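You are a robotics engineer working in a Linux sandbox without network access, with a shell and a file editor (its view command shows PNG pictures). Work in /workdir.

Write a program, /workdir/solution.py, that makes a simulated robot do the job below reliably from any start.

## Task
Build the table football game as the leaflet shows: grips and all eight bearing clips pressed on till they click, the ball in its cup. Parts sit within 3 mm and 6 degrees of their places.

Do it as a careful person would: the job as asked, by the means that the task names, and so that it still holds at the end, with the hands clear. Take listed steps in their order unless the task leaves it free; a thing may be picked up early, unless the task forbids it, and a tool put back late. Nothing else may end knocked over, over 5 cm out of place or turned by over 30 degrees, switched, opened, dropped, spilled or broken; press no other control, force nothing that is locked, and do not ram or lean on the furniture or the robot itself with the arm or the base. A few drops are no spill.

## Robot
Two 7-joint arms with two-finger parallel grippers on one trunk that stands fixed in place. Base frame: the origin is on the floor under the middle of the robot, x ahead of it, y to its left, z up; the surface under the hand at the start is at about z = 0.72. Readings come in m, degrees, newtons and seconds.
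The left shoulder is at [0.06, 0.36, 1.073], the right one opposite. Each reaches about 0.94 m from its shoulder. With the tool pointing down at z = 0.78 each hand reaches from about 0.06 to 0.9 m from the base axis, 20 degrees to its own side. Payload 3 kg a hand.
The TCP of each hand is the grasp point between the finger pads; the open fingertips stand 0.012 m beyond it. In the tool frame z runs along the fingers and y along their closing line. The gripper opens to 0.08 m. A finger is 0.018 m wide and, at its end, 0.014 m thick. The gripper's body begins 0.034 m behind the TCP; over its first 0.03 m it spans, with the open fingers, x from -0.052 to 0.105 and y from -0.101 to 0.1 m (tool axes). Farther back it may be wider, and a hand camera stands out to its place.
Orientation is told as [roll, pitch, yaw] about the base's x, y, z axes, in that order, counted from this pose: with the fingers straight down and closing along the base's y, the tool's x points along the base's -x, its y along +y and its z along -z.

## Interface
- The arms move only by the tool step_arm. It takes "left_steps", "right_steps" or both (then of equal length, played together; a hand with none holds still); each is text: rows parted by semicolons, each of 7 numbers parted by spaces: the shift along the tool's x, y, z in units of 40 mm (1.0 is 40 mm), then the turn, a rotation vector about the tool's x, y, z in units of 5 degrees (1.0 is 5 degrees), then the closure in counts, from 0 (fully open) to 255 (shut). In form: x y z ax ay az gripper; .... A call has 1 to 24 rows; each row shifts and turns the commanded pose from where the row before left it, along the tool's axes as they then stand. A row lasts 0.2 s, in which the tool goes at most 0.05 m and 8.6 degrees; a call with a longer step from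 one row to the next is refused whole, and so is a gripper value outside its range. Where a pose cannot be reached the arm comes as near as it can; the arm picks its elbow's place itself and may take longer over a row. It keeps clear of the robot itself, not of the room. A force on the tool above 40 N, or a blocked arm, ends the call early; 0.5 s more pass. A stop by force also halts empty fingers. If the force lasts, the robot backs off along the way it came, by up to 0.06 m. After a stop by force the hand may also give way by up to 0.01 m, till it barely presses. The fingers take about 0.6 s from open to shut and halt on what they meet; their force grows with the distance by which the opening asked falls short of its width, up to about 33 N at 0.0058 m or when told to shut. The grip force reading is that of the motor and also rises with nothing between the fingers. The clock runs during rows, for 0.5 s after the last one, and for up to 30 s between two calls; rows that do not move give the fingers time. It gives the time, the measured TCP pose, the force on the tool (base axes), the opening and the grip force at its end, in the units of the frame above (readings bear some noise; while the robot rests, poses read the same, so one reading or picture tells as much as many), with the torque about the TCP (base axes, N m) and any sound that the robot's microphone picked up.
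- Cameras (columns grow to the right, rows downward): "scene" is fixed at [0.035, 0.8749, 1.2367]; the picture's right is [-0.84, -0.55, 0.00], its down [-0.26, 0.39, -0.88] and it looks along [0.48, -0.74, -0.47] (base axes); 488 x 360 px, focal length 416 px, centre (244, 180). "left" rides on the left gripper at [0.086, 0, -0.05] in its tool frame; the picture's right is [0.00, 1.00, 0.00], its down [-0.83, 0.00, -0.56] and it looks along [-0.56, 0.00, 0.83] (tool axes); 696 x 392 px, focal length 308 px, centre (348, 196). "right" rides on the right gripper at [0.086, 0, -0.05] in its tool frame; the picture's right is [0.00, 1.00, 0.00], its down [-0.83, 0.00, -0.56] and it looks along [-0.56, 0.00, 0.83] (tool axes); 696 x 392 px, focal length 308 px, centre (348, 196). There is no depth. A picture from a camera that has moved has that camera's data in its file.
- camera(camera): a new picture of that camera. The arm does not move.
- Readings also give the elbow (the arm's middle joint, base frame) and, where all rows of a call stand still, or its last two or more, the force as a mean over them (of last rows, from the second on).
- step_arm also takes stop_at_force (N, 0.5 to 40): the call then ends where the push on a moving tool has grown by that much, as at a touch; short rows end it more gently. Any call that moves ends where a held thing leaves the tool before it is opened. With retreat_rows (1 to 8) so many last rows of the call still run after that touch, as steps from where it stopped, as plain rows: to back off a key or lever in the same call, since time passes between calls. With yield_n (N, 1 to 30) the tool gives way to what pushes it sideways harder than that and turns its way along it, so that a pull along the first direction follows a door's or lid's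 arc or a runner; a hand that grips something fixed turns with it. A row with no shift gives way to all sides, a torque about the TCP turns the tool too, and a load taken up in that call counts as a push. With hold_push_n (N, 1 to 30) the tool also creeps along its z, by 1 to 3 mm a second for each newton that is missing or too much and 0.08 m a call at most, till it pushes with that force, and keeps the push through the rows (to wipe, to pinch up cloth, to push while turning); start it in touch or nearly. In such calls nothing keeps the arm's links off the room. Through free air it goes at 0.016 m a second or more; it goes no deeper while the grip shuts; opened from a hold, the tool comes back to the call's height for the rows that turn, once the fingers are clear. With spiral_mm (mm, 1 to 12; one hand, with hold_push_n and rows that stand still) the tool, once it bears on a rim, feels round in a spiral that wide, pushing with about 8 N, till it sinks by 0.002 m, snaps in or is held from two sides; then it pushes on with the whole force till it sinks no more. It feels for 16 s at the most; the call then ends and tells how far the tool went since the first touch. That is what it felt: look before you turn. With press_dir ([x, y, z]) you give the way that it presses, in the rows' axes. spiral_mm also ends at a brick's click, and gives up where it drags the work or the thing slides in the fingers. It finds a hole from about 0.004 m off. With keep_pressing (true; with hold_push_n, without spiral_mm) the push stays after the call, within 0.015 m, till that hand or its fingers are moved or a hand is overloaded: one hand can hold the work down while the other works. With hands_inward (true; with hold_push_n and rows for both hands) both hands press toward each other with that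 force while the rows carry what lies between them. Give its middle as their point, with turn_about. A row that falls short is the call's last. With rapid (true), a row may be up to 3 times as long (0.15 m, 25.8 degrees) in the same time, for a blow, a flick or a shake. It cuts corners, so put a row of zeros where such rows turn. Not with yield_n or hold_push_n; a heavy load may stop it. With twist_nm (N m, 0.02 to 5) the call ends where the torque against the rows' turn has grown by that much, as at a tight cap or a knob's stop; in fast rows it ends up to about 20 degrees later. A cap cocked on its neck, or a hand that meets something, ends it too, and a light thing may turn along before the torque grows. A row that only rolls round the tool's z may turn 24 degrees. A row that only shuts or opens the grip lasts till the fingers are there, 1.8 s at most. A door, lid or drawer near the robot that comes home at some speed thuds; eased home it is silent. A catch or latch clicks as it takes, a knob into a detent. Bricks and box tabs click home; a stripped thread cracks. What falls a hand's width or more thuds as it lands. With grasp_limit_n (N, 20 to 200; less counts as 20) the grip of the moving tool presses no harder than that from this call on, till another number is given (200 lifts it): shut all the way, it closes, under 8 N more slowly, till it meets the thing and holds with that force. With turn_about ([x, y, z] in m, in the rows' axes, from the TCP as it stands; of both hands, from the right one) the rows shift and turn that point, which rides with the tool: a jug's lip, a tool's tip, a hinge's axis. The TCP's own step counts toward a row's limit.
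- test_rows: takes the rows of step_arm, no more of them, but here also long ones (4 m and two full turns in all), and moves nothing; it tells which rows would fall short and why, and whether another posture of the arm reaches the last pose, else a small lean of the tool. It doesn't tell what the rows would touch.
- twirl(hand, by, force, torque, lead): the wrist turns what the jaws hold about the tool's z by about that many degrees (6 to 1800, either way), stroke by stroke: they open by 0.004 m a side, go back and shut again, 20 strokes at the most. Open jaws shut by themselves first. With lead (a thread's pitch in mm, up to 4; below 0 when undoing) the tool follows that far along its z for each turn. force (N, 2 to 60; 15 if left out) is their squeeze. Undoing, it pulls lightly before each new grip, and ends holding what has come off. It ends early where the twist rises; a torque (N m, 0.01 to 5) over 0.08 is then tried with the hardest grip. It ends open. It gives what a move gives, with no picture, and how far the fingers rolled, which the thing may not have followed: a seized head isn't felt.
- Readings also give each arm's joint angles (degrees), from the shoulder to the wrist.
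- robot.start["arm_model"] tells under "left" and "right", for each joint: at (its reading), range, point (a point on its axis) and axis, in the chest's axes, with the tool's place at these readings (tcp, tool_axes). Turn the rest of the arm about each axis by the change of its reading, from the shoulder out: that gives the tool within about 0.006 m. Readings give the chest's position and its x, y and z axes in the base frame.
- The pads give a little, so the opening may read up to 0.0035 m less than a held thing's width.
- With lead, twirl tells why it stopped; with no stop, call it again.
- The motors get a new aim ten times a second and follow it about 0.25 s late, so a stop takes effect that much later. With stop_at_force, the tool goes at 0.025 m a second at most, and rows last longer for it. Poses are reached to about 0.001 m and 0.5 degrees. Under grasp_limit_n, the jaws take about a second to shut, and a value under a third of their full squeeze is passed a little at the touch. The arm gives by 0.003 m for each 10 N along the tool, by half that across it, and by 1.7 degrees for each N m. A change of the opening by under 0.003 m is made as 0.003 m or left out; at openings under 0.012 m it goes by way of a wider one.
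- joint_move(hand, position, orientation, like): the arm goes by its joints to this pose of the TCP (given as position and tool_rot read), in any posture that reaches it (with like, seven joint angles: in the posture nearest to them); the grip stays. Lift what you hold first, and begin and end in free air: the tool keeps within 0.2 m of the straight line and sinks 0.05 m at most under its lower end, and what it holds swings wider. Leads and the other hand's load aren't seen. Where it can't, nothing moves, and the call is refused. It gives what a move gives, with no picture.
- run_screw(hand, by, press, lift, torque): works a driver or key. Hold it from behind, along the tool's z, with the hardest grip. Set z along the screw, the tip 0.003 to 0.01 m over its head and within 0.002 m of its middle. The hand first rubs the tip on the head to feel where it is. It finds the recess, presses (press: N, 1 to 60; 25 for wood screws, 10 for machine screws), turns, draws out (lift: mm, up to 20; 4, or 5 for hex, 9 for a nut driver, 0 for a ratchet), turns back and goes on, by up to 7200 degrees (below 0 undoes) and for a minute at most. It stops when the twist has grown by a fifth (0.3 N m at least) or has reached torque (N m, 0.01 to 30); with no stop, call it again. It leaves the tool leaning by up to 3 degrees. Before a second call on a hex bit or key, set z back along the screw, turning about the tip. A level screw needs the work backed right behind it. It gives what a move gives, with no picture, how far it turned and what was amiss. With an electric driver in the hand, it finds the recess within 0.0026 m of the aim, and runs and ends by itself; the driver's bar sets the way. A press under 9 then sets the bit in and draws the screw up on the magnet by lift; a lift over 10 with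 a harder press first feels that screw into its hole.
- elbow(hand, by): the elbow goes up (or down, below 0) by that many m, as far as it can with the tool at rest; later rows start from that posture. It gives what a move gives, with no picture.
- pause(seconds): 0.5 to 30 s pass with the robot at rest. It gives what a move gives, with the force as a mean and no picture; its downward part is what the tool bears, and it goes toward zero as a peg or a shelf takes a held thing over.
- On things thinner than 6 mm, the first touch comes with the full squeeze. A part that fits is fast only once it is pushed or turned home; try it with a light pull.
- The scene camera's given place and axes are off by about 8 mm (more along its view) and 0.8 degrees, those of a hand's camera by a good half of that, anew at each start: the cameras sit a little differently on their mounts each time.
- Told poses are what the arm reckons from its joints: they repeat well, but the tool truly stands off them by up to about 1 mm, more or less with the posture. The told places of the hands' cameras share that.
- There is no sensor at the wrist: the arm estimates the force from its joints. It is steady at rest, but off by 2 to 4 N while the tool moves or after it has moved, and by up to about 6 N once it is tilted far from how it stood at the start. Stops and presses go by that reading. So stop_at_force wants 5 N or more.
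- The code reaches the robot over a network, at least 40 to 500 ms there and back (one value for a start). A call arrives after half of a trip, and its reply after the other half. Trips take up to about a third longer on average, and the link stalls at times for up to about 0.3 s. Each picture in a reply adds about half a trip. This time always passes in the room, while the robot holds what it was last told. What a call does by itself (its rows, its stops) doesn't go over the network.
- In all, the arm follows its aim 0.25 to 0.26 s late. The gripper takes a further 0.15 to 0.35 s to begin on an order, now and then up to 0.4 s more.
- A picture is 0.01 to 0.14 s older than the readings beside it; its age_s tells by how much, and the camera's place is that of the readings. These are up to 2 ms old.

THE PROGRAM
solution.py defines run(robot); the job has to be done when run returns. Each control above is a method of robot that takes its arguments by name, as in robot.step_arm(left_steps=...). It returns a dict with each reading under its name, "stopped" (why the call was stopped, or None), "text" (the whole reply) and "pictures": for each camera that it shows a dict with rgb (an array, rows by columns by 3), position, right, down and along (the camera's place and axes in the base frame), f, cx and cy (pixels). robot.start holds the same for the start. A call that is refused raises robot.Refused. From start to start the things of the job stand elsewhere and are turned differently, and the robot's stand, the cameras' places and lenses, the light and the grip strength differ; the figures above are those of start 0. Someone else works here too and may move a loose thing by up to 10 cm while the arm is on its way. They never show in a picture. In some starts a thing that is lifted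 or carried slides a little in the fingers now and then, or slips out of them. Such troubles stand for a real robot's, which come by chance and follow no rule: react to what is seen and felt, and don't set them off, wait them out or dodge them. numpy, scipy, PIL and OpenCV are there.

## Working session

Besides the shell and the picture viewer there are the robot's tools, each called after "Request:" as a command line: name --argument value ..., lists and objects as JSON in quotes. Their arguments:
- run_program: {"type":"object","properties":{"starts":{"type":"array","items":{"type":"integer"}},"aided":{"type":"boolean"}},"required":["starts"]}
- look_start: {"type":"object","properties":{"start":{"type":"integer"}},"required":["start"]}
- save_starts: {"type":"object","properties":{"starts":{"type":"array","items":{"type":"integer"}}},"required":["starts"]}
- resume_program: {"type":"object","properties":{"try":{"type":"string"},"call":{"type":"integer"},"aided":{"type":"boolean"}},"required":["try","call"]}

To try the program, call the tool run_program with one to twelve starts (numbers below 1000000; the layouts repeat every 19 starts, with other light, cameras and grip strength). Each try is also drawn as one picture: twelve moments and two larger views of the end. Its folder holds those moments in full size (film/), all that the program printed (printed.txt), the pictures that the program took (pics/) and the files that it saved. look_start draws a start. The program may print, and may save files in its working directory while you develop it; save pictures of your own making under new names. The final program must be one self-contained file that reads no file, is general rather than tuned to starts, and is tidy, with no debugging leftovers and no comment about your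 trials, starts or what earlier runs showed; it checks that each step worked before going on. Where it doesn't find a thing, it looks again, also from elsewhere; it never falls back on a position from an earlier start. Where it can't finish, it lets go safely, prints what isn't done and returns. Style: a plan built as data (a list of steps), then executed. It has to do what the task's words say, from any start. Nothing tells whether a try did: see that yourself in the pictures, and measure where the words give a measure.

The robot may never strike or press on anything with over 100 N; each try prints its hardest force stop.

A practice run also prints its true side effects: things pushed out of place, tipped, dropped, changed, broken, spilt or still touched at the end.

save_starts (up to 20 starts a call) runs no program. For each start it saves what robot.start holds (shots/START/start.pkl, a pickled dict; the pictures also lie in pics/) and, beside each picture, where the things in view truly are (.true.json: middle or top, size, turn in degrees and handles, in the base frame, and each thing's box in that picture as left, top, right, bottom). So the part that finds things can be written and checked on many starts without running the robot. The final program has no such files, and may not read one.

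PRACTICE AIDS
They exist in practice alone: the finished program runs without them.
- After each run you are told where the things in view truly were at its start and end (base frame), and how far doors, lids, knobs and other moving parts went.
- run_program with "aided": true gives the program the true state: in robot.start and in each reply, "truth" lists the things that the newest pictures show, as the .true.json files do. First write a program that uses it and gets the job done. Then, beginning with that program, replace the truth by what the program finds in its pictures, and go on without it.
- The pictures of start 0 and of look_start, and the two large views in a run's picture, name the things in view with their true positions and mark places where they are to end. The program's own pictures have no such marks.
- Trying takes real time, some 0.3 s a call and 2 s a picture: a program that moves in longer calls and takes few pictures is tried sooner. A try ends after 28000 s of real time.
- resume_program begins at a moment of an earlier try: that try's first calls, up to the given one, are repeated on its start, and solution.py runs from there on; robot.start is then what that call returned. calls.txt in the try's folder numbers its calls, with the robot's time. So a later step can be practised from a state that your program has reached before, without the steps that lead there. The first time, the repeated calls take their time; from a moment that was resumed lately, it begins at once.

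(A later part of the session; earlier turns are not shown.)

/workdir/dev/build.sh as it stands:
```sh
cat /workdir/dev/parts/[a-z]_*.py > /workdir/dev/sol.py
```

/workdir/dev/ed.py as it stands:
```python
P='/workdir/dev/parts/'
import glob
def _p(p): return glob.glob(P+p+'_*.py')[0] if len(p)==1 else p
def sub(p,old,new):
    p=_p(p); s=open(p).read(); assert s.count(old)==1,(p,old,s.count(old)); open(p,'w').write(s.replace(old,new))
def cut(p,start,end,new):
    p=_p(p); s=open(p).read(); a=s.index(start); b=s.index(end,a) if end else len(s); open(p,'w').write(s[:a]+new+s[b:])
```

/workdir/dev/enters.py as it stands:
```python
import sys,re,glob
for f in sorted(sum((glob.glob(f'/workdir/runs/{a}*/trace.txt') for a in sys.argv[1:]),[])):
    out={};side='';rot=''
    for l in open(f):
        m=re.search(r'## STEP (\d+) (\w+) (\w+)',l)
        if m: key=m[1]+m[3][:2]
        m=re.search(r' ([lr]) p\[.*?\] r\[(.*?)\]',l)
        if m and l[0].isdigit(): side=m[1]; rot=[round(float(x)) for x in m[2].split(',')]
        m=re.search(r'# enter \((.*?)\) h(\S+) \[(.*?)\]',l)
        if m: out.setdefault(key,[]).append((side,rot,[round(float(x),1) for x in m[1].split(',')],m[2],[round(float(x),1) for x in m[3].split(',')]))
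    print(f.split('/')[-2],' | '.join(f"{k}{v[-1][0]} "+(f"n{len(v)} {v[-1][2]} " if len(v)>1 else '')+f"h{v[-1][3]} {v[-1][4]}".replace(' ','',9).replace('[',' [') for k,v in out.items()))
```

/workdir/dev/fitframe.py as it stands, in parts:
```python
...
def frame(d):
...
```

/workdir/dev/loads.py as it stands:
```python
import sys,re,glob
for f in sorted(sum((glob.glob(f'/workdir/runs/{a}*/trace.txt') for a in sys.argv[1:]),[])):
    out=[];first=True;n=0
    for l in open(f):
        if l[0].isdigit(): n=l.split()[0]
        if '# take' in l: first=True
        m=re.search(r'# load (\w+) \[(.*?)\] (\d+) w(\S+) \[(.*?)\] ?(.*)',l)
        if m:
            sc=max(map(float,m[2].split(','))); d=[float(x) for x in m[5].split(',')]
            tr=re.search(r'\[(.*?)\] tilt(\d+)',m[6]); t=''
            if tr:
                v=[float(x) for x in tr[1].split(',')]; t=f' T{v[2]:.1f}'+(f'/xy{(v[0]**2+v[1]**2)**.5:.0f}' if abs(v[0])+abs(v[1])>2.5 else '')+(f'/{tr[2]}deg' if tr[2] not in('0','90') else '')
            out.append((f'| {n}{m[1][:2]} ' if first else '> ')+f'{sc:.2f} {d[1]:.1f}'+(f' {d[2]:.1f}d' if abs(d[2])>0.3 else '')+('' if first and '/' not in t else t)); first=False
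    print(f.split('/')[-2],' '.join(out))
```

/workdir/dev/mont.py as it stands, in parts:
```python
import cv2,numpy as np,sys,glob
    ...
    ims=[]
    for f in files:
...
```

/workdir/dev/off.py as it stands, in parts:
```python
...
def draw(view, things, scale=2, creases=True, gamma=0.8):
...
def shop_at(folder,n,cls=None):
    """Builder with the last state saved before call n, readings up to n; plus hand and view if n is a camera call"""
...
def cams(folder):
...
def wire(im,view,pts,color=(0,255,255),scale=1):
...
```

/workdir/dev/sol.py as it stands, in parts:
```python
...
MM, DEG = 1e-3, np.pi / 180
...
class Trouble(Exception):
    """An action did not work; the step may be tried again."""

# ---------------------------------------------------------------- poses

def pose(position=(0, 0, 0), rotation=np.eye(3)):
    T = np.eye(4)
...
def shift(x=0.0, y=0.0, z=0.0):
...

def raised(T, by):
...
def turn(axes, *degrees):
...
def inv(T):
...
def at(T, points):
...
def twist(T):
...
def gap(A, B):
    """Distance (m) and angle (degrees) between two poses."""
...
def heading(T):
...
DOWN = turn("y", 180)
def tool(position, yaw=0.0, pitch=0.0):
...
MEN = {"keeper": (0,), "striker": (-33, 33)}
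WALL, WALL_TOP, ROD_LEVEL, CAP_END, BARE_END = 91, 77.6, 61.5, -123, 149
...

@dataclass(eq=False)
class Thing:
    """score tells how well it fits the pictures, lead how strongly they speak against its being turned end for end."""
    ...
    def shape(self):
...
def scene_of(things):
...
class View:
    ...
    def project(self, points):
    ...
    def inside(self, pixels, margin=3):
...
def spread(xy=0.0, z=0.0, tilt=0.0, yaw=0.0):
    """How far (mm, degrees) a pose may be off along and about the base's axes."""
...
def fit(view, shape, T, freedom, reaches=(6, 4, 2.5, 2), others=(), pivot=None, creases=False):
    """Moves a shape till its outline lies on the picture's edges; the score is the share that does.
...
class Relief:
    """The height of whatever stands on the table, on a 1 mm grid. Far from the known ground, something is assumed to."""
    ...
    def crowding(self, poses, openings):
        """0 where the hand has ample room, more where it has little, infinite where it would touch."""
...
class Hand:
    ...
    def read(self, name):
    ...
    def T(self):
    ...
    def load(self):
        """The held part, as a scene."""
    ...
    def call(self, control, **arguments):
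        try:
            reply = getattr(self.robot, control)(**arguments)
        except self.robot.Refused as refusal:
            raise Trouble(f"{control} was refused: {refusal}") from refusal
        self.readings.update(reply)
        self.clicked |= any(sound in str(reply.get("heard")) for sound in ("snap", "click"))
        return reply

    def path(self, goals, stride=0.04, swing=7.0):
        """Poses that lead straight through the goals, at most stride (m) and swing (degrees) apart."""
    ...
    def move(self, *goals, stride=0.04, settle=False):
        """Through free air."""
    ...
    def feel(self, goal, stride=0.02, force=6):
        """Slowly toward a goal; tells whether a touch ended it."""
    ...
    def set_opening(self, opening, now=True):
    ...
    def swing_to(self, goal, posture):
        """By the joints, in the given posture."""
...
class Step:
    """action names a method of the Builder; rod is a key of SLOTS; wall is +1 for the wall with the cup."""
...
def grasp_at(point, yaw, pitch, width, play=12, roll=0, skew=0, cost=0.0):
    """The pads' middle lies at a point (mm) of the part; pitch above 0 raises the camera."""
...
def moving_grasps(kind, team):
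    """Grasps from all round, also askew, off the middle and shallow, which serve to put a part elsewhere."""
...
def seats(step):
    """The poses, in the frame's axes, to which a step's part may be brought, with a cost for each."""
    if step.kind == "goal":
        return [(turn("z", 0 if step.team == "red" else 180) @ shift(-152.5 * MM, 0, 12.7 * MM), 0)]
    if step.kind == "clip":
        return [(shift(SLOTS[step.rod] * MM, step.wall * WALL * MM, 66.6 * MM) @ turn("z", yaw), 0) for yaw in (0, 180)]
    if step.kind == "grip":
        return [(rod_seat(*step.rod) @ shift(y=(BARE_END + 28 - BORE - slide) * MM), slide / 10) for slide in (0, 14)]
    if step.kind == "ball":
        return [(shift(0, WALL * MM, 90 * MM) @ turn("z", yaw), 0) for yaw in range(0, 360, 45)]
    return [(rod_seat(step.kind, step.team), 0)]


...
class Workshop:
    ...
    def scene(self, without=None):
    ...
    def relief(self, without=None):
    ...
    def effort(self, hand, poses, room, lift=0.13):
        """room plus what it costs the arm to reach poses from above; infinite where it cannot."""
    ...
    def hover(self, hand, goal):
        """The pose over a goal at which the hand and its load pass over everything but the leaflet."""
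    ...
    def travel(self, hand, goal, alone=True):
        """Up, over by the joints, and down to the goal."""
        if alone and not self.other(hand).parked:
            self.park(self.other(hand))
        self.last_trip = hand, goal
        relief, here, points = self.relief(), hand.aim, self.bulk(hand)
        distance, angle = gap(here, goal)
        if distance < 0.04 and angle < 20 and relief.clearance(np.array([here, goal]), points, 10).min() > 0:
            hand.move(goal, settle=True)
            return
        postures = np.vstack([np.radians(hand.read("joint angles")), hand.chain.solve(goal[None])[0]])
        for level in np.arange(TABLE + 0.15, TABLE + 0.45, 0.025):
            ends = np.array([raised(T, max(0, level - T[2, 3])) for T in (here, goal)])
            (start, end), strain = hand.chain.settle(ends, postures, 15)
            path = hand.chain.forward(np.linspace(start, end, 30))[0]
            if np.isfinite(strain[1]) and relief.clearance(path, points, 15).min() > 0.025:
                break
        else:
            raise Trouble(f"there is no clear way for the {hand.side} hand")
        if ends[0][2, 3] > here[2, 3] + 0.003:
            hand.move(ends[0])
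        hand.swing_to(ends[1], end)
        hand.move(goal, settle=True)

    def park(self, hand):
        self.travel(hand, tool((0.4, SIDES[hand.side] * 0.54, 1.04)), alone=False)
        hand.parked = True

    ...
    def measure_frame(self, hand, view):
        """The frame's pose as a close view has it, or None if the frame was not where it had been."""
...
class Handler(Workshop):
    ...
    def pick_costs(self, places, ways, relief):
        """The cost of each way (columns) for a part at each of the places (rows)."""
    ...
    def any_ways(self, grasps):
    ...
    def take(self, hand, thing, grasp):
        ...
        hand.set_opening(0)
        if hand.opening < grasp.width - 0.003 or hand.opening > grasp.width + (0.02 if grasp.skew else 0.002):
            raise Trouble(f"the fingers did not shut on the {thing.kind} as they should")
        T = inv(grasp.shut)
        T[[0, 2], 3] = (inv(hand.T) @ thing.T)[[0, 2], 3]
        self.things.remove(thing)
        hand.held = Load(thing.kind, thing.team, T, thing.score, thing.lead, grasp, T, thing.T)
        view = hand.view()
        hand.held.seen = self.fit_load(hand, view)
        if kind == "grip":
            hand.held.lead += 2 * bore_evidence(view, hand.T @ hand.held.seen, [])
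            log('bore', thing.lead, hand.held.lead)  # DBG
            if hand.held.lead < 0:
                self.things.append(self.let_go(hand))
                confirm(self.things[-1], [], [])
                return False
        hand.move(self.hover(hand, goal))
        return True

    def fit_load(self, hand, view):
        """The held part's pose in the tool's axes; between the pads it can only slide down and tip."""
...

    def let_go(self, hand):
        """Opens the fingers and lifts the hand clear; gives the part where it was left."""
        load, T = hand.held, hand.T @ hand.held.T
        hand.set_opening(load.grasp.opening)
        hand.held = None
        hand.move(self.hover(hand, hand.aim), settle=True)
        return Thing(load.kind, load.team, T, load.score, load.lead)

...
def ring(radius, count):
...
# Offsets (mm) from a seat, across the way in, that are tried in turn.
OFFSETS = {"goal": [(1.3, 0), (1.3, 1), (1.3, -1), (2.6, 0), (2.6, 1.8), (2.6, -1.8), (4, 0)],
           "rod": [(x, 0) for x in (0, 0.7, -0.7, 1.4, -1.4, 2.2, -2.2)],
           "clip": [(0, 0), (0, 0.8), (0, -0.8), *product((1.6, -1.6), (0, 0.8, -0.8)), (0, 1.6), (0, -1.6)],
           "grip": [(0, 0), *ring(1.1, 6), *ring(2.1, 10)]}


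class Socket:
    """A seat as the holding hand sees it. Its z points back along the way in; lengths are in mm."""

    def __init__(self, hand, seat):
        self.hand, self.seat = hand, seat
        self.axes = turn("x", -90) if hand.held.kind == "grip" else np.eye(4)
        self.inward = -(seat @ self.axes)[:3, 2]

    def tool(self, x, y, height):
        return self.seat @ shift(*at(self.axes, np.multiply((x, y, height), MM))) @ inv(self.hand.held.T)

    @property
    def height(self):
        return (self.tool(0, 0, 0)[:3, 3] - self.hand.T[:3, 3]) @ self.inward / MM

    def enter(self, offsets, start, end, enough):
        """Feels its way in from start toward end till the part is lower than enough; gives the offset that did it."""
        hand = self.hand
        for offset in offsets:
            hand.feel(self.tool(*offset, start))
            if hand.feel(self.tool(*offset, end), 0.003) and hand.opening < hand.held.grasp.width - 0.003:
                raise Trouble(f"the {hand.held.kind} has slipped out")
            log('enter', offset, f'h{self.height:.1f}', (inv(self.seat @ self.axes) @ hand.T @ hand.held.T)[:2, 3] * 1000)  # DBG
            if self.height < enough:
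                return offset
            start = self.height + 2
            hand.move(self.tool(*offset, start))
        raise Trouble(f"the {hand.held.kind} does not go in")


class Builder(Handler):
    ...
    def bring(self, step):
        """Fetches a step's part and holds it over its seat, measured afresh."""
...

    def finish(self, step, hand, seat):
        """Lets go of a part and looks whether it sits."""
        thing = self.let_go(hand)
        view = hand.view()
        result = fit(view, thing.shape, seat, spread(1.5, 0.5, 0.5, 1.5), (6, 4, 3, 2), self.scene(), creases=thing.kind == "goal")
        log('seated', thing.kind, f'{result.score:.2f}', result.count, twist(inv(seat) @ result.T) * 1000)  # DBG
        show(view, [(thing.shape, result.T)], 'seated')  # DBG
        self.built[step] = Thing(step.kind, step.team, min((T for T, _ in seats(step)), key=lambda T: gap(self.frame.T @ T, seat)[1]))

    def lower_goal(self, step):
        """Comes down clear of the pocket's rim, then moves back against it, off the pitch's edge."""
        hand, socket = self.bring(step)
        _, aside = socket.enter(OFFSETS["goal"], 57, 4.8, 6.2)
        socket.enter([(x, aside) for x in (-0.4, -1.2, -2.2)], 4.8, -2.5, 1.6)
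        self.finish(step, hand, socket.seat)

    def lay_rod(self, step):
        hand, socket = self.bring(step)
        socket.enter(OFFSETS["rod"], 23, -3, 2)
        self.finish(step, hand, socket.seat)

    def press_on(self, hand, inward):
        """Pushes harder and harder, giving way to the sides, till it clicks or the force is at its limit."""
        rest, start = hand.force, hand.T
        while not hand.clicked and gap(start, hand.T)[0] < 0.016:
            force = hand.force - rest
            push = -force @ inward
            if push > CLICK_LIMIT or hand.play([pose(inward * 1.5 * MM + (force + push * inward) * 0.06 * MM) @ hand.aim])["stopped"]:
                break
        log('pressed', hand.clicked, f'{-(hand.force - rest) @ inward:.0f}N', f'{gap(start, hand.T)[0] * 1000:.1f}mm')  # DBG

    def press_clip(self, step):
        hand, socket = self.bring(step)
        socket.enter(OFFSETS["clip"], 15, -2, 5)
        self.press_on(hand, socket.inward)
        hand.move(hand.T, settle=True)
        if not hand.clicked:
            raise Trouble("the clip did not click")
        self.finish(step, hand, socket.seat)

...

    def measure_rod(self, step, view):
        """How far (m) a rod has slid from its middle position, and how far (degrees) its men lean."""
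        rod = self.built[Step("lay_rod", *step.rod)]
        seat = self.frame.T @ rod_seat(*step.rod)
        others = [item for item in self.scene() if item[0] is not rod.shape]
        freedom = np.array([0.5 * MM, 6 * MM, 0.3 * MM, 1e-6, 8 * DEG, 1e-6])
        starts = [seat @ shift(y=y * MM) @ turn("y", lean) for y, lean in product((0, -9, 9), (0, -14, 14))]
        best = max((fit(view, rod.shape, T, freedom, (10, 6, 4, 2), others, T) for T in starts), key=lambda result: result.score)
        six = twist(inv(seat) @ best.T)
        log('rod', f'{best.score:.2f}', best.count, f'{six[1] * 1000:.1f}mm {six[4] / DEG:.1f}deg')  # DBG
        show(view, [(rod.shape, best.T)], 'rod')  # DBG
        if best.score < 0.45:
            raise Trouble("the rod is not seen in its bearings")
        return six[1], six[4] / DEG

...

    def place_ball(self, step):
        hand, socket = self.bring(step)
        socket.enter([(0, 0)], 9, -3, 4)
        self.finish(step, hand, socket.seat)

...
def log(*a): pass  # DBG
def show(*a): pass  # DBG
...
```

```bash
cd /workdir; export OMP_NUM_THREADS=1 OPENBLAS_NUM_THREADS=1; cat > tmp/d5.py <<'E'
import sys; sys.path.insert(0,'/workdir/dev')
from off import *
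shop,_,_=shop_at('020_start1',522)
c=[t for t in shop.things if t.kind=='clip'][0]
rel=shop.relief(c)
G=moving_grasps('clip','')
P=np.array([c.T@g.T for g in G])
room=rel.crowding(P,[g.opening for g in G]); print(len(G),np.isfinite(room).sum())
h=shop.hands[1]
e=shop.effort(h,P,room); print(np.isfinite(e).sum())
for k in np.argsort(e)[:10]: print(e[k],G[k].cost,G[k].skew,Rotation.from_matrix((P[k]@DOWN)[:3,:3]).as_euler('xyz',degrees=True))
rel=Relief(scene_of([t for t in shop.things if t.kind=='leaflet']))
room=rel.crowding(P,[g.opening for g in G]); print(len(G),np.isfinite(room).sum(), heading([t for t in shop.things if t.kind=='leaflet'][0].T))
E
python tmp/d5.py; grep -i "leaflet\|sheet" runs/020_start1/printed.txt shots/1/pics/*.true.json | head -3 | cut -c1-300; ls shots/1/pics; python -c "
import json,glob
for f in glob.glob('/workdir/shots/1/pics/*.true.json'):
    for t in json.load(open(f)):
        if 'clip' in str(t): print(f[-16:],str(t)[:130])
" | head -30
```

```text
1152 0
0
inf 0.0 0 [ 0.     0.    -8.083]
inf 0.625 0 [ 0.     0.    -8.083]
inf 0.875 0 [ 0.     0.    -8.083]
inf 1.5 0 [ 0.     0.    -8.083]
inf 0.875 0 [ 0.     0.    -8.083]
inf 1.5 0 [ 0.     0.    -8.083]
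inf 0.4 0 [ 0.    10.    -8.083]
inf 1.025 0 [ 0.    10.    -8.083]
inf 1.275 0 [ 0.    10.    -8.083]
inf 1.9 0 [ 0.    10.    -8.083]
1152 0 -6.000000000000001
000_left.json
000_left.png
000_left.true.json
000_right.json
000_right.png
000_right.true.json
000_scene.json
000_scene.png
000_scene.true.json
```

```bash
cd /workdir; export OMP_NUM_THREADS=1 OPENBLAS_NUM_THREADS=1; cat > tmp/d5.py <<'E'
import sys; sys.path.insert(0,'/workdir/dev')
from off import *
ims=[]
for n in cams('020_start1'):
    if not (520<n<560 or n<50): continue
    shop,hand,view=shop_at('020_start1',n)
    uv,d=view.project(np.array([0.9,-0.33,0.75]))
    if d>0 and view.inside(uv,30):
        L=[t for t in shop.things if t.kind=='leaflet'][0]
        im=draw(view,[],1)
        wire(im,view,at(L.T,np.array([(0,-213,0),(0,213,0),(153,213,265),(153,-213,265)])*MM))
        cv2.imwrite(f'tmp/lf{n}.png',im); ims.append(f'tmp/lf{n}.png')
print(ims)
E
python tmp/d5.py; python dev/mont.py tmp/m.png 2 1 $(ls tmp/lf*.png | head -4)
```

```text
['tmp/lf40.png']
```

View /workdir/tmp/m.png

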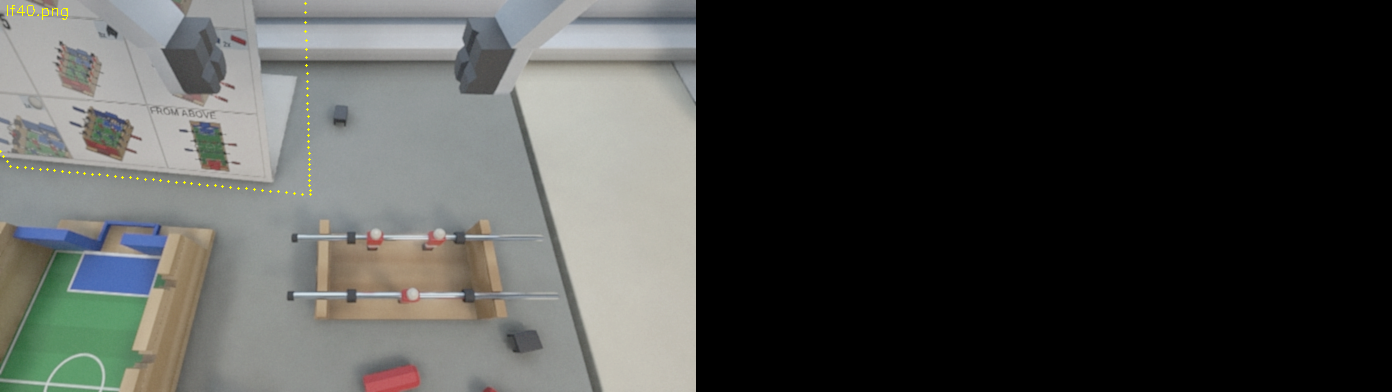

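```bash
cd /workdir; python dev/loads.py 020 | tr '|' '\n' | grep "gr \|ke \|st \|^020" | cut -c1-100; grep -h "# seated\|# pressed" runs/020_start[12]/trace.txt | cut -c1-100 | head -64
```

```text
020_start1 
 236ke 0.82 -2.3 1.5d > 0.69 -0.6 0.3d T-0.4 
 254st 0.77 -1.4 0.4d > 0.45 -0.8 -0.4d T-0.7 
 274st 0.87 -0.3 1.0d > 0.82 -0.3 0.5d T0.5 
 292ke 0.75 -2.0 0.8d > 0.47 2.0 -1.0d T0.2 
 564gr 0.95 -0.0 0.4d > 0.93 0.2 T-0.2 > 0.90 0.2 T-0.2 
 611gr 0.87 -0.1 0.4d > 0.95 0.5 T-0.1 > 0.91 0.1 T-0.4 
 656gr 0.93 0.0 0.8d > 0.92 -0.1 T0.1 > 0.92 -0.0 T0.1 
 707gr 0.91 -0.3 0.7d > 0.92 0.2 T0.1 > 0.95 0.2 T-0.2 
020_start2 
 191ke 0.92 -0.6 -1.0d > 0.85 -0.2 T0.5 
 209st 0.85 0.8 -1.2d > 0.87 0.5 -0.9d T0.5 
 229st 0.86 -0.5 > 0.86 1.4 -2.2d T-0.9 
 282st 0.64 -0.2 0.5d > 0.46 0.8 0.5d T-0.4/91deg 
 300ke 0.82 -0.4 > 0.58 0.5 T0.4 
 561gr 0.97 -0.1 1.6d > 0.94 -0.3 T-0.3 > 0.93 -0.1 -0.8d T-0.4 
 606gr 0.96 -0.3 0.6d > 0.93 -0.2 T0.1 > 0.95 -0.1 T-0.2 
 654gr 0.94 -0.2 1.0d > 0.98 -0.1 -0.3d T0.2 > 0.98 -0.4 -0.5d T-0.3 
 701gr 0.96 0.1 0.9d > 0.98 -0.1 T-0.0 > 0.98 -0.0 T-0.2 
020_start3 
 49gr 0.29 1.2 -0.5d 
 151ke 0.75 -1.2 -0.4d > 0.78 -1.0 2.5d T0.4 
 169st 0.84 0.4 > 0.86 0.5 -0.4d T0.6 
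 189st 0.88 2.4 -4.2d > 0.84 0.6 -0.4d T0.0 
 207ke 0.91 -1.6 1.0d > 0.67 0.6 -1.9d T0.1 
 560gr 0.94 -0.0 1.1d > 0.97 -0.2 -0.3d T-0.2 > 0.96 0.1 T-0.2 
 608gr 0.93 -0.4 1.0d > 0.91 0.5 T0.4 > 0.94 -0.1 T-0.3 
 660gr 0.94 -0.3 0.7d > 0.92 -1.1 -0.9d T-1.2/91deg > 0.92 -0.1 T0.2/91deg 
 707gr 0.88 0.1 1.1d > 0.90 -0.1 T0.1 > 0.91 0.5 T0.5/xy2 
020_start4 
 57gr 0.33 -4.6 
 362ke 0.87 -0.1 -0.4d > 0.73 -1.9 3.1d T-0.3 
 380st 0.82 0.5 -0.8d > 0.86 0.2 -0.3d T-0.7 
 400st 0.86 1.1 -1.2d > 0.84 -0.3 0.5d T-0.7 
 421ke 0.55 -0.8 1.0d > 0.47 1.5 1.2d T0.4 
 733gr 0.93 -0.1 0.4d > 0.96 0.4 T0.3 > 0.97 0.3 -0.4d T0.1 
 779gr 0.97 -0.2 1.0d > 0.96 -0.2 T-0.2 > 0.96 -0.8 -2.2d T-1.1 
 838gr 0.76 -0.6 0.8d > 0.97 -1.8 0.5d T-1.2 
 881gr 0.97 1.1 -0.9d > 0.97 -0.5 T0.4 > 0.97 -2.0 T-1.3 
   # seated goal 0.76 99 [-3.08, 0.34, 0.36, 0.47, -6.36, 3.7]
   # seated goal 0.80 96 [-3.43, 0.56, 0.01, -1.89, -5.09, 3.63]
   # seated keeper 0.55 125 [-0.43, 0.73, 0.1, -1.51, 9.86, -0.97]
   # seated striker 0.44 204 [0.4, -0.43, 0.33, 2.7, 6.37, 4.12]
   # seated striker 0.41 211 [-0.37, -0.24, 0.06, -2.54, -6.26, -1.28]
   # seated keeper 0.61 143 [0.23, 0.02, 0.36, 0.02, 28.95, 0.93]
   # pressed True 20N 1.3mm
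   # seated clip 0.83 83 [-0.48, 0.74, -0.32, -0.31, -0.99, -19.7]
   # pressed True 24N 1.1mm
   # seated clip 0.71 85 [1.92, -0.49, -0.18, 0.19, 1.75, -22.17]
   # pressed True 23N 1.4mm
   # seated clip 0.66 89 [-1.09, 0.34, -0.3, 0.2, -5.82, -10.52]
   # pressed True 16N 1.3mm
   # seated clip 0.64 97 [0.97, 0.09, -0.3, -0.32, 5.69, -2.39]
   # pressed True 20N 1.0mm
   # seated clip 0.71 98 [0.9, -0.4, -0.36, 1.17, 7.15, 0.39]
   # pressed True 17N 1.2mm
   # seated clip 0.80 96 [1.07, -0.32, -0.29, 1.23, 5.73, -2.41]
   # pressed True 20N 1.5mm
   # seated clip 0.56 100 [-1.01, -0.28, -0.11, -1.01, -3.15, 2.2]
   # pressed True 24N 9.2mm
   # seated grip 0.86 108 [-0.05, 0.55, -0.08, 4.17, -0.73, -0.28]
   # pressed True 14N 7.7mm
   # seated grip 0.88 107 [0.6, -0.7, 0.07, 2.12, 1.83, -1.11]
   # pressed True 13N 15.9mm
   # seated grip 0.98 104 [-0.75, -0.06, -0.26, 8.75, -0.63, 6.68]
   # pressed True 15N 8.4mm
   # seated grip 0.98 104 [-0.66, -0.53, -0.33, 8.86, 0.02, 7.32]
   # seated ball 0.94 90 [-0.5, -0.29, 0.69, -1.03, -0.7, -1.8]
   # seated goal 0.77 98 [-2.41, 0.21, 0.17, -1.02, -5.07, -5.61]
   # seated keeper 0.55 110 [-0.06, -0.34, 0.2, -0.64, 1.28, -1.09]
   # seated striker 0.83 204 [-0.02, 0.38, 0.47, -1.9, -3.2, -3.0]
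   # seated striker 0.82 240 [-0.04, 0.88, 0.84, 2.62, -20.05, 3.04]
   # seated keeper 0.53 111 [-0.37, 0.19, 0.1, -2.21, 0.25, -0.17]
   # pressed True 17N 1.1mm
   # seated clip 0.76 99 [0.74, 0.46, 0.16, -1.27, 4.36, 9.44]
   # pressed True 16N 1.1mm
   # seated clip 0.62 89 [1.17, 0.15, -0.01, -1.61, 1.94, -0.19]
   # pressed True 22N 1.4mm
   # seated clip 0.65 90 [-1.04, -0.14, -0.23, 0.41, -5.5, -5.69]
   # pressed True 21N 1.1mm
   # seated clip 0.62 98 [-0.55, -0.14, -0.31, 0.68, -5.14, -1.21]
   # pressed True 15N 1.3mm
   # seated clip 0.86 95 [1.63, -0.27, 0.02, 0.89, 6.81, -5.44]
   # pressed True 18N 1.3mm
   # seated clip 0.74 97 [1.01, -0.11, -0.1, 0.73, 4.11, -2.87]
   # pressed True 16N 1.4mm
   # seated clip 0.67 96 [-1.22, -0.11, -0.24, -0.83, -4.93, -2.09]
   # pressed True 21N 1.4mm
   # seated clip 0.69 95 [-1.37, 0.12, -0.46, -0.09, -7.52, 3.5]
   # pressed True 16N 7.6mm
   # seated grip 0.88 108 [0.34, -0.11, 0.1, 1.39, 0.05, 0.01]
   # pressed True 17N 9.0mm
   # seated grip 0.86 108 [0.36, 0.14, 0.06, 2.1, 0.24, 0.79]
   # pressed True 12N 6.2mm
   # seated grip 0.98 109 [-0.44, 0.7, -0.35, 7.29, -0.58, -0.38]
   # pressed True 18N 17.2mm
   # seated grip 0.98 108 [-0.48, 0.43, -0.4, 8.13, 0.1, 0.44]
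   # seated ball 0.98 100 [0.1, 0.16, 1.1, 1.58, 0.0, -0.5]
```

```bash
cd /workdir; ls runs/020_start1/v*seated* | head -3; ls runs/020_start2/v*seated* | head -2; python - <<'E'
import cv2,glob,numpy as np
fs=sorted(glob.glob('/workdir/runs/020_start1/v*seated*'))[:2]+sorted(glob.glob('/workdir/runs/020_start2/v*seated*'))[:1]+sorted(glob.glob('/workdir/runs/020_start3/v*seated*'))[:1]
ims=[cv2.imread(f)[150:650,400:1000] for f in fs]
cv2.imwrite('/workdir/tmp/m.png',np.vstack([np.hstack(ims[:2]),np.hstack(ims[2:])]))
E
```

```text
runs/020_start1/v204_seated.jpg
runs/020_start1/v226_seated.jpg
runs/020_start1/v246_seated.jpg
runs/020_start2/v181_seated.jpg
runs/020_start2/v201_seated.jpg
```

View /workdir/tmp/m.png

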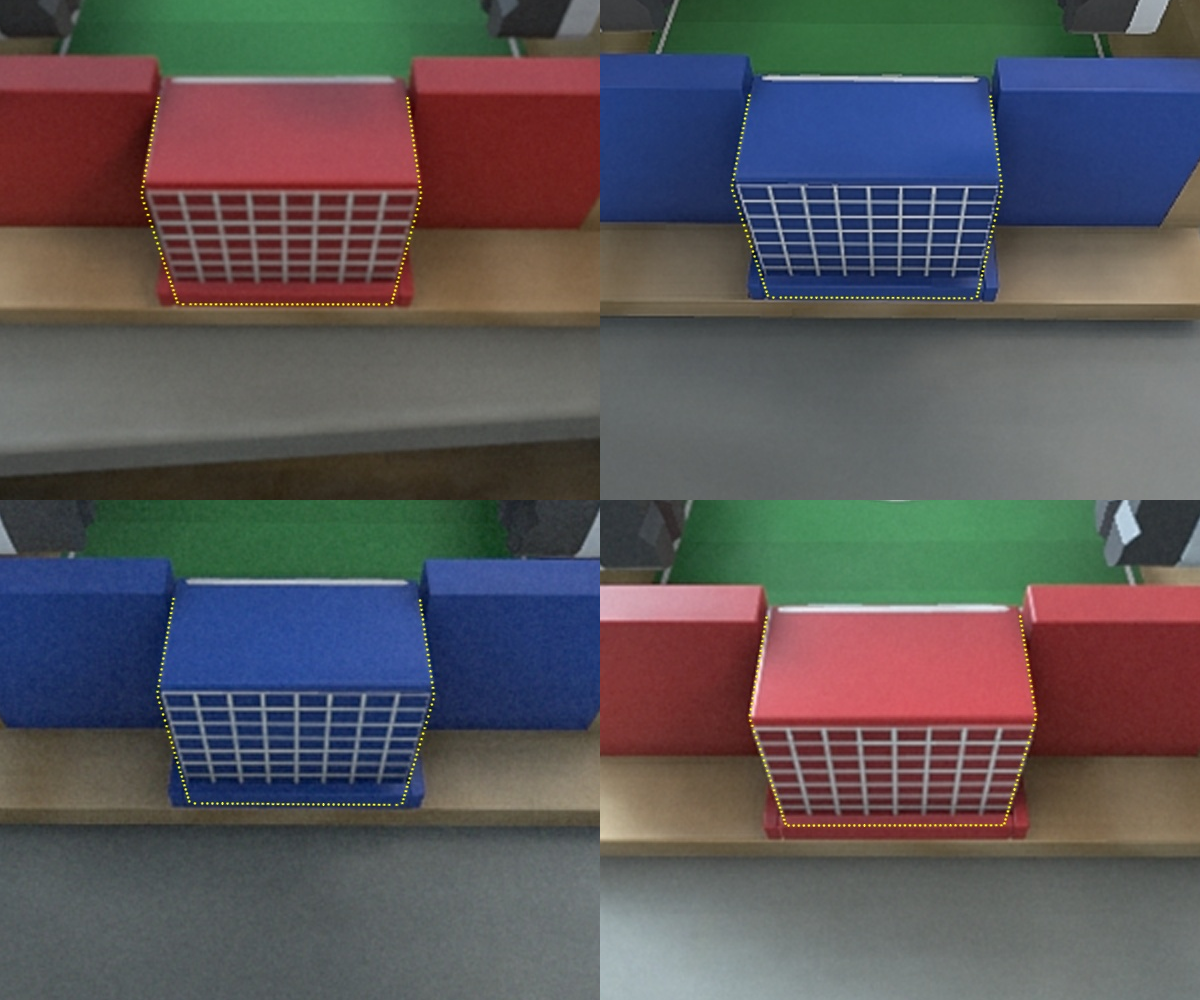

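```bash
cd /workdir; export OMP_NUM_THREADS=1 OPENBLAS_NUM_THREADS=1; python - <<'E'
import sys; sys.path.insert(0,'dev')
from ed import *
sub('f','shift(0, WALL * MM, 90 * MM)','shift(0, WALL * MM, 91 * MM)')
cut('h','        seen = self.fit_load(hand, view)\n        distance','    def let_go','''        seen = self.fit_load(hand, view)
        sunk = (at(hand.T @ load.seen, load.shape.middle) - at(hand.T @ seen, load.shape.middle))[2]
        if sunk > NOTICEABLE.get(load.kind, 2.5) * MM or gap(load.seen, seen)[1] > 4:
            load.T, load.seen = seen @ inv(load.seen) @ load.T, seen

''')
sub('h','''@dataclass
class Way:''','''# The slide (mm) in the fingers that the camera tells for certain.
NOTICEABLE = {"grip": 0.7, "goal": 1.2}


@dataclass
class Way:''')
sub('g','''        hand.swing_to(ends[1], end)
''','''        try:
            hand.swing_to(ends[1], end)
        except Refusal:
            for T, posture in zip(path[9::10], np.linspace(start, end, 30)[9::10]):
                hand.swing_to(T, posture)
''')
sub('a','''

# ---------------------------------------------------------------- poses''','''

class Refusal(Trouble):
    """The robot has refused a call; nothing has moved."""


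# ---------------------------------------------------------------- poses''')
sub('e','raise Trouble(f"{control} was refused','raise Refusal(f"{control} was refused')
cut('i','OFFSETS = {','class Socket','''OFFSETS = {"goal": [(1.3, 0), (1.3, 1), (1.3, -1), (2.6, 0), (2.6, 1.8), (2.6, -1.8), (4, 0)],
           "rod": [(x, 0) for x in (0, 0.7, -0.7, 1.4, -1.4, 2.2, -2.2)],
           "clip": sorted(product((0, 1.5, -1.5, 2.9, -2.9), (0, 0.9, -0.9, 1.8, -1.8)),
                          key=lambda offset: np.hypot(offset[0], 1.5 * offset[1]))[:17],
           "grip": [(0, 0), *ring(1.1, 6), *ring(2.1, 10)]}


''')
sub('i','''            if hand.feel(self.tool(*offset, end), 0.003) and''','''            if hand.feel(self.tool(*offset, end), 0.002) and''')
sub('i','''            start = self.height + 2
            hand.move''','''            start = min(start, self.height + 5)
            hand.move''')
cut('i','    def finish(','    def press_on','''    def finish(self, step, hand, seat):
        """Lets go of a part and looks whether it sits."""
        thing = self.let_go(hand)
        view = hand.view()
        if thing.kind in MEN:
            result = self.fit_rod(thing.shape, seat, view, sag=3)
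        else:
            result = fit(view, thing.shape, seat, spread(1.5, 0.5, 0.5, 1.5), (6, 4, 3, 2), self.scene(), creases=thing.kind == "goal")
        log('seated', thing.kind, f'{result.score:.2f}', result.count, twist(inv(seat) @ result.T) * 1000)  # DBG
        show(view, [(thing.shape, result.T)], 'seated')  # DBG
        self.built[step] = Thing(step.kind, step.team, min((T for T, _ in seats(step)), key=lambda T: gap(self.frame.T @ T, seat)[1]))

    def lower_goal(self, step):
        """Comes down clear of the pocket's rim, then moves back against it, off the pitch's edge."""
        hand, socket = self.bring(step)
        _, aside = socket.enter(OFFSETS["goal"], 57, -2.5, 6.5)
        edge = socket.height
        if edge > 1.2:
            hand.move(socket.tool(1.3, aside, edge + 1.5))
            socket.enter([(x, aside) for x in (-0.4, -1.2, -2.2, -3.4)], edge + 1.5, edge - 7, max(1.2, edge - 1.8))
        self.finish(step, hand, socket.seat)

    def lay_rod(self, step):
        hand, socket = self.bring(step)
        socket.enter(OFFSETS["rod"], 25, -4, 3.5)
        self.finish(step, hand, socket.seat)

''')
sub('i','socket.enter(OFFSETS["clip"], 15, -2, 5)','socket.enter(OFFSETS["clip"], 17, -2, 6.5)')
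sub('i','socket.enter([(0, 0)], 9, -3, 4)','socket.enter([(0, 0)], 10, -4, 6)')
cut('i','    def measure_rod(','    def place_ball','''    def fit_rod(self, shape, seat, view, sag=0.3):
        """A rod in its bearings, where it may have slid and rolled, and may lie higher by sag (mm)."""
        others = [item for item in self.scene() if item[0] is not shape]
        freedom = np.array([0.5 * MM, 6 * MM, sag * MM, sag * MM / 0.09, 8 * DEG, 1e-6])
        starts = [seat @ shift(y=y * MM) @ turn("y", lean) for y, lean in product((0, -9, 9), (0, -14, 14))]
        return max((fit(view, shape, T, freedom, (10, 6, 4, 2), others, T) for T in starts), key=lambda result: result.score)

    def straighten(self, step):
        """Pinching a man stands him upright. The rod is slid to the middle and left leaning on its slot's side."""
        grasps = [grasp_at((0, y, 4), yaw, 0, 10.8, 22, roll=0) for y, yaw in product(MEN[step.rod[0]], (90, -90))]
        rod = self.built[Step("lay_rod", *step.rod)]
        relief = Relief([item for item in self.scene() if item[0] is not rod.shape], self.ground)
        ways = self.any_ways(grasps)
        way = ways[self.pick_costs([self.frame.T @ rod.T], ways, relief).argmin()]
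        hand = way.hand
        for aside in (1, -1, 1.6, -1.6, 2.2, -2.2, 0):
            hand.set_opening(0.08, now=False)
            self.travel(hand, raised(self.frame.T @ rod.T @ way.grasp.T, 0.1))
            view = hand.view()
            T = self.measure_frame(hand, view)
            if T is None:
                continue
            result = self.fit_rod(rod.shape, T @ rod.T, view)
            _, slide, _, _, lean, _ = twist(inv(T @ rod.T) @ result.T)
            log('rod', f'{result.score:.2f}', result.count, f'{slide * 1000:.1f}mm {lean / DEG:.1f}deg', 'next', aside)  # DBG
            show(view, [(rod.shape, result.T)], 'rod')  # DBG
            if result.score < 0.45:
                raise Trouble("the rod is not seen in its bearings")
            if abs(slide) < 1.5 * MM and abs(lean) < 4 * DEG:
                return
            goal = T @ rod.T @ shift(y=slide) @ way.grasp.T
            hand.set_opening(way.grasp.opening, now=False)
            hand.move(self.hover(hand, goal))
            if hand.feel(goal):
                raise Trouble("the hand met something on its way to the rod")
            hand.set_opening(0)
            hand.feel(T @ rod.T @ way.grasp.T, 0.003, 10)
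            hand.move(T @ rod.T @ shift(aside * MM) @ turn("y", 1.5 * np.sign(aside)) @ way.grasp.T, settle=True)
            hand.set_opening(way.grasp.opening)
            hand.move(self.hover(hand, hand.aim))
        raise Trouble("the rod does not stay straight")

''')
E
sh dev/build.sh; python -c "
import sys; sys.path.insert(0,'dev'); import sol; print(sol.OFFSETS['clip'])"
sed -i 's/for l in open(f):$/for l in open(f):\n        l=l.replace("np.float64(","").replace("), (",", ").replace("))",")") if "np.float" in l else l/' dev/enters.py; python - <<'E'
s=open('/workdir/dev/enters.py').read()
s=s.replace('l=l.replace("np.float64(","").replace("), (",", ").replace("))",")") if "np.float" in l else l','l=re.sub(r"np.float64\\((.*?)\\)",r"\\1",l)')
open('/workdir/dev/enters.py','w').write(s)
E
python dev/enters.py 020 | cut -c1-900; cat solution.py
```

```text
[(0, 0), (0, 0.9), (0, -0.9), (1.5, 0), (-1.5, 0), (1.5, 0.9), (1.5, -0.9), (-1.5, 0.9), (-1.5, -0.9), (0, 1.8), (0, -1.8), (2.9, 0), (-2.9, 0), (1.5, 1.8), (1.5, -1.8), (-1.5, 1.8), (-1.5, -1.8)]
020_start1 2gor n4 [-0.4, -1.0] h-1.1 [0.5,-0.6] | 3gol n2 [-0.4, 0.0] h0.3 [-0.3,0.3] | 5ror h-0.1 [-0.4,-0.5] | 6ror h0.5 [-0.5,0.3] | 7rol h0.4 [0.6,-0.4] | 8rol n3 [-0.7, 0.0] h1.9 [0.3,-0.1] | 9cll h1.5 [-0.2,-0.1] | 10cll n2 [0.0, 0.8] h1.7 [-0.3,0.8] | 11cll n3 [0.0, -0.8] h1.8 [-0.2,-1.1] | 12clr h0.3 [0.0,-0.2] | 13clr h1.6 [0.2,-0.2] | 14cll h2.9 [0.2,-0.2] | 15clr h3.0 [-0.1,0.2] | 17grr h-0.6 [-0.3,0.2] | 18grr h-0.1 [0.2,-0.5] | 19grl h11.0 [0.0,-0.3] | 20grl h1.6 [-0.0,-1.0] | 25bal h1.2 [0.1,0.4]
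020_start2 3gol n4 [-1.2, 1.0] h-0.3 [-1.7,1.3] | 5ror h0.6 [-0.3,-0.7] | 6ror h0.9 [-0.3,-0.6] | 7rol n8 [0.0, 0.0] h1.9 [0.7,-0.1] | 8rol h0.1 [0.6,0.4] | 9cll n7 [-1.6, 0.0] h2.0 [-1.1,-0.5] | 10cll h2.1 [0.5,-0.4] | 11cll h2.3 [-0.0,0.3] | 12cll h2.9 [0.1,0.1] | 13clr n6 [1.6, -0.8] h1.9 [1.1,-0.8] | 14clr h1.0 [0.1,0.7] | 15clr h3.3 [-0.2,0.4] | 16clr n2 [0.0, 0.8] h3.5 [0.4,0.6] | 17grr h0.4 [-0.1,-0.3] | 18grr h-0.0 [0.1,-0.3] | 19grl n2 [1.1, 0.0] h0.1 [1.1,0.0] | 20grl n3 [0.6, 1.0] h9.4 [0.4,-0.3] | 25bal h0.8 [0.2,0.3]
020_start3 2gor n5 [-0.4, 0.0] h0.6 [0.1,0.2] | 3gor n2 [-0.4, 0.0] h1.2 [0.8,0.0] | 5ror h-0.2 [0.1,-0.8] | 6ror h1.3 [0.0,-0.3] | 7rol h0.9 [0.1,-0.1] | 8rol n3 [-0.7, 0.0] h-0.0 [-0.4,-0.4] | 9cll n11 [0.0, -1.6] h11.8 [0.2,-1.6] | 10cll n7 [-1.6, 0.0] h1.9 [-1.0,0.0] | 11cll n3 [0.0, -0.8] h2.1 [0.4,-0.5] | 12clr n3 [0.0, -0.8] h4.3 [-0.4,-0.5] | 13clr n7 [-1.6, 0.0] h3.2 [-1.4,0.2] | 14clr h2.1 [0.6,0.4] | 15clr h2.6 [0.3,0.2] | 16cll n5 [1.6, 0.8] h3.4 [1.8,0.5] | 17grr n2 [1.1, 0.0] h1.1 [0.8,-0.7] | 18grr n2 [1.1, 0.0] h5.2 [1.1,-0.5] | 19grl n2 [1.1, 0.0] h-0.1 [1.4,-0.6] | 20grl h-2.8 [0.7,-0.6] | 25bal n2 [0.0, 0.0] h1.2 [-0.4,-0.5]
020_start4 2gor n2 [-0.4, 0.0] h0.0 [-1.0,0.2] | 5ror h-1.1 [-0.6,-0.0] | 6ror h1.1 [-0.6,-0.4] | 7rol n2 [0.7, 0.0] h0.0 [0.1,0.2] | 8rol n3 [-0.7, 0.0] h1.5 [-0.7,0.5] | 9cll n4 [1.6, 0.0] h2.7 [1.3,0.7] | 10cll n4 [1.6, 0.0] h4.2 [1.3,0.1] | 11clr h3.6 [-0.2,-0.0] | 12cll n4 [1.6, 0.0] h3.9 [1.6,0.2] | 13clr h2.2 [-0.4,-0.2] | 14clr h3.4 [0.1,-0.4] | 15clr h1.8 [-0.5,0.2] | 16cll n4 [1.6, 0.0] h0.7 [0.8,0.4] | 17grr h0.3 [0.1,-0.2] | 18grr n6 [-0.6, -1.0] h-7.1 [-0.8,-1.2] | 19grl n2 [1.1, 0.0] h0.4 [1.6,-0.5] | 20grl h-0.9 [0.3,0.5] | 25bal h3.8 [0.1,0.2]
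import sys; sys.path.insert(0,'/workdir/dev')
from drive import drive
def run(robot): drive(robot,tries=2,maxfails=2)
```

```bash
cd /workdir; sed -i 's/maxfails=2/maxfails=3/' solution.py
```

```text
(no output)
```

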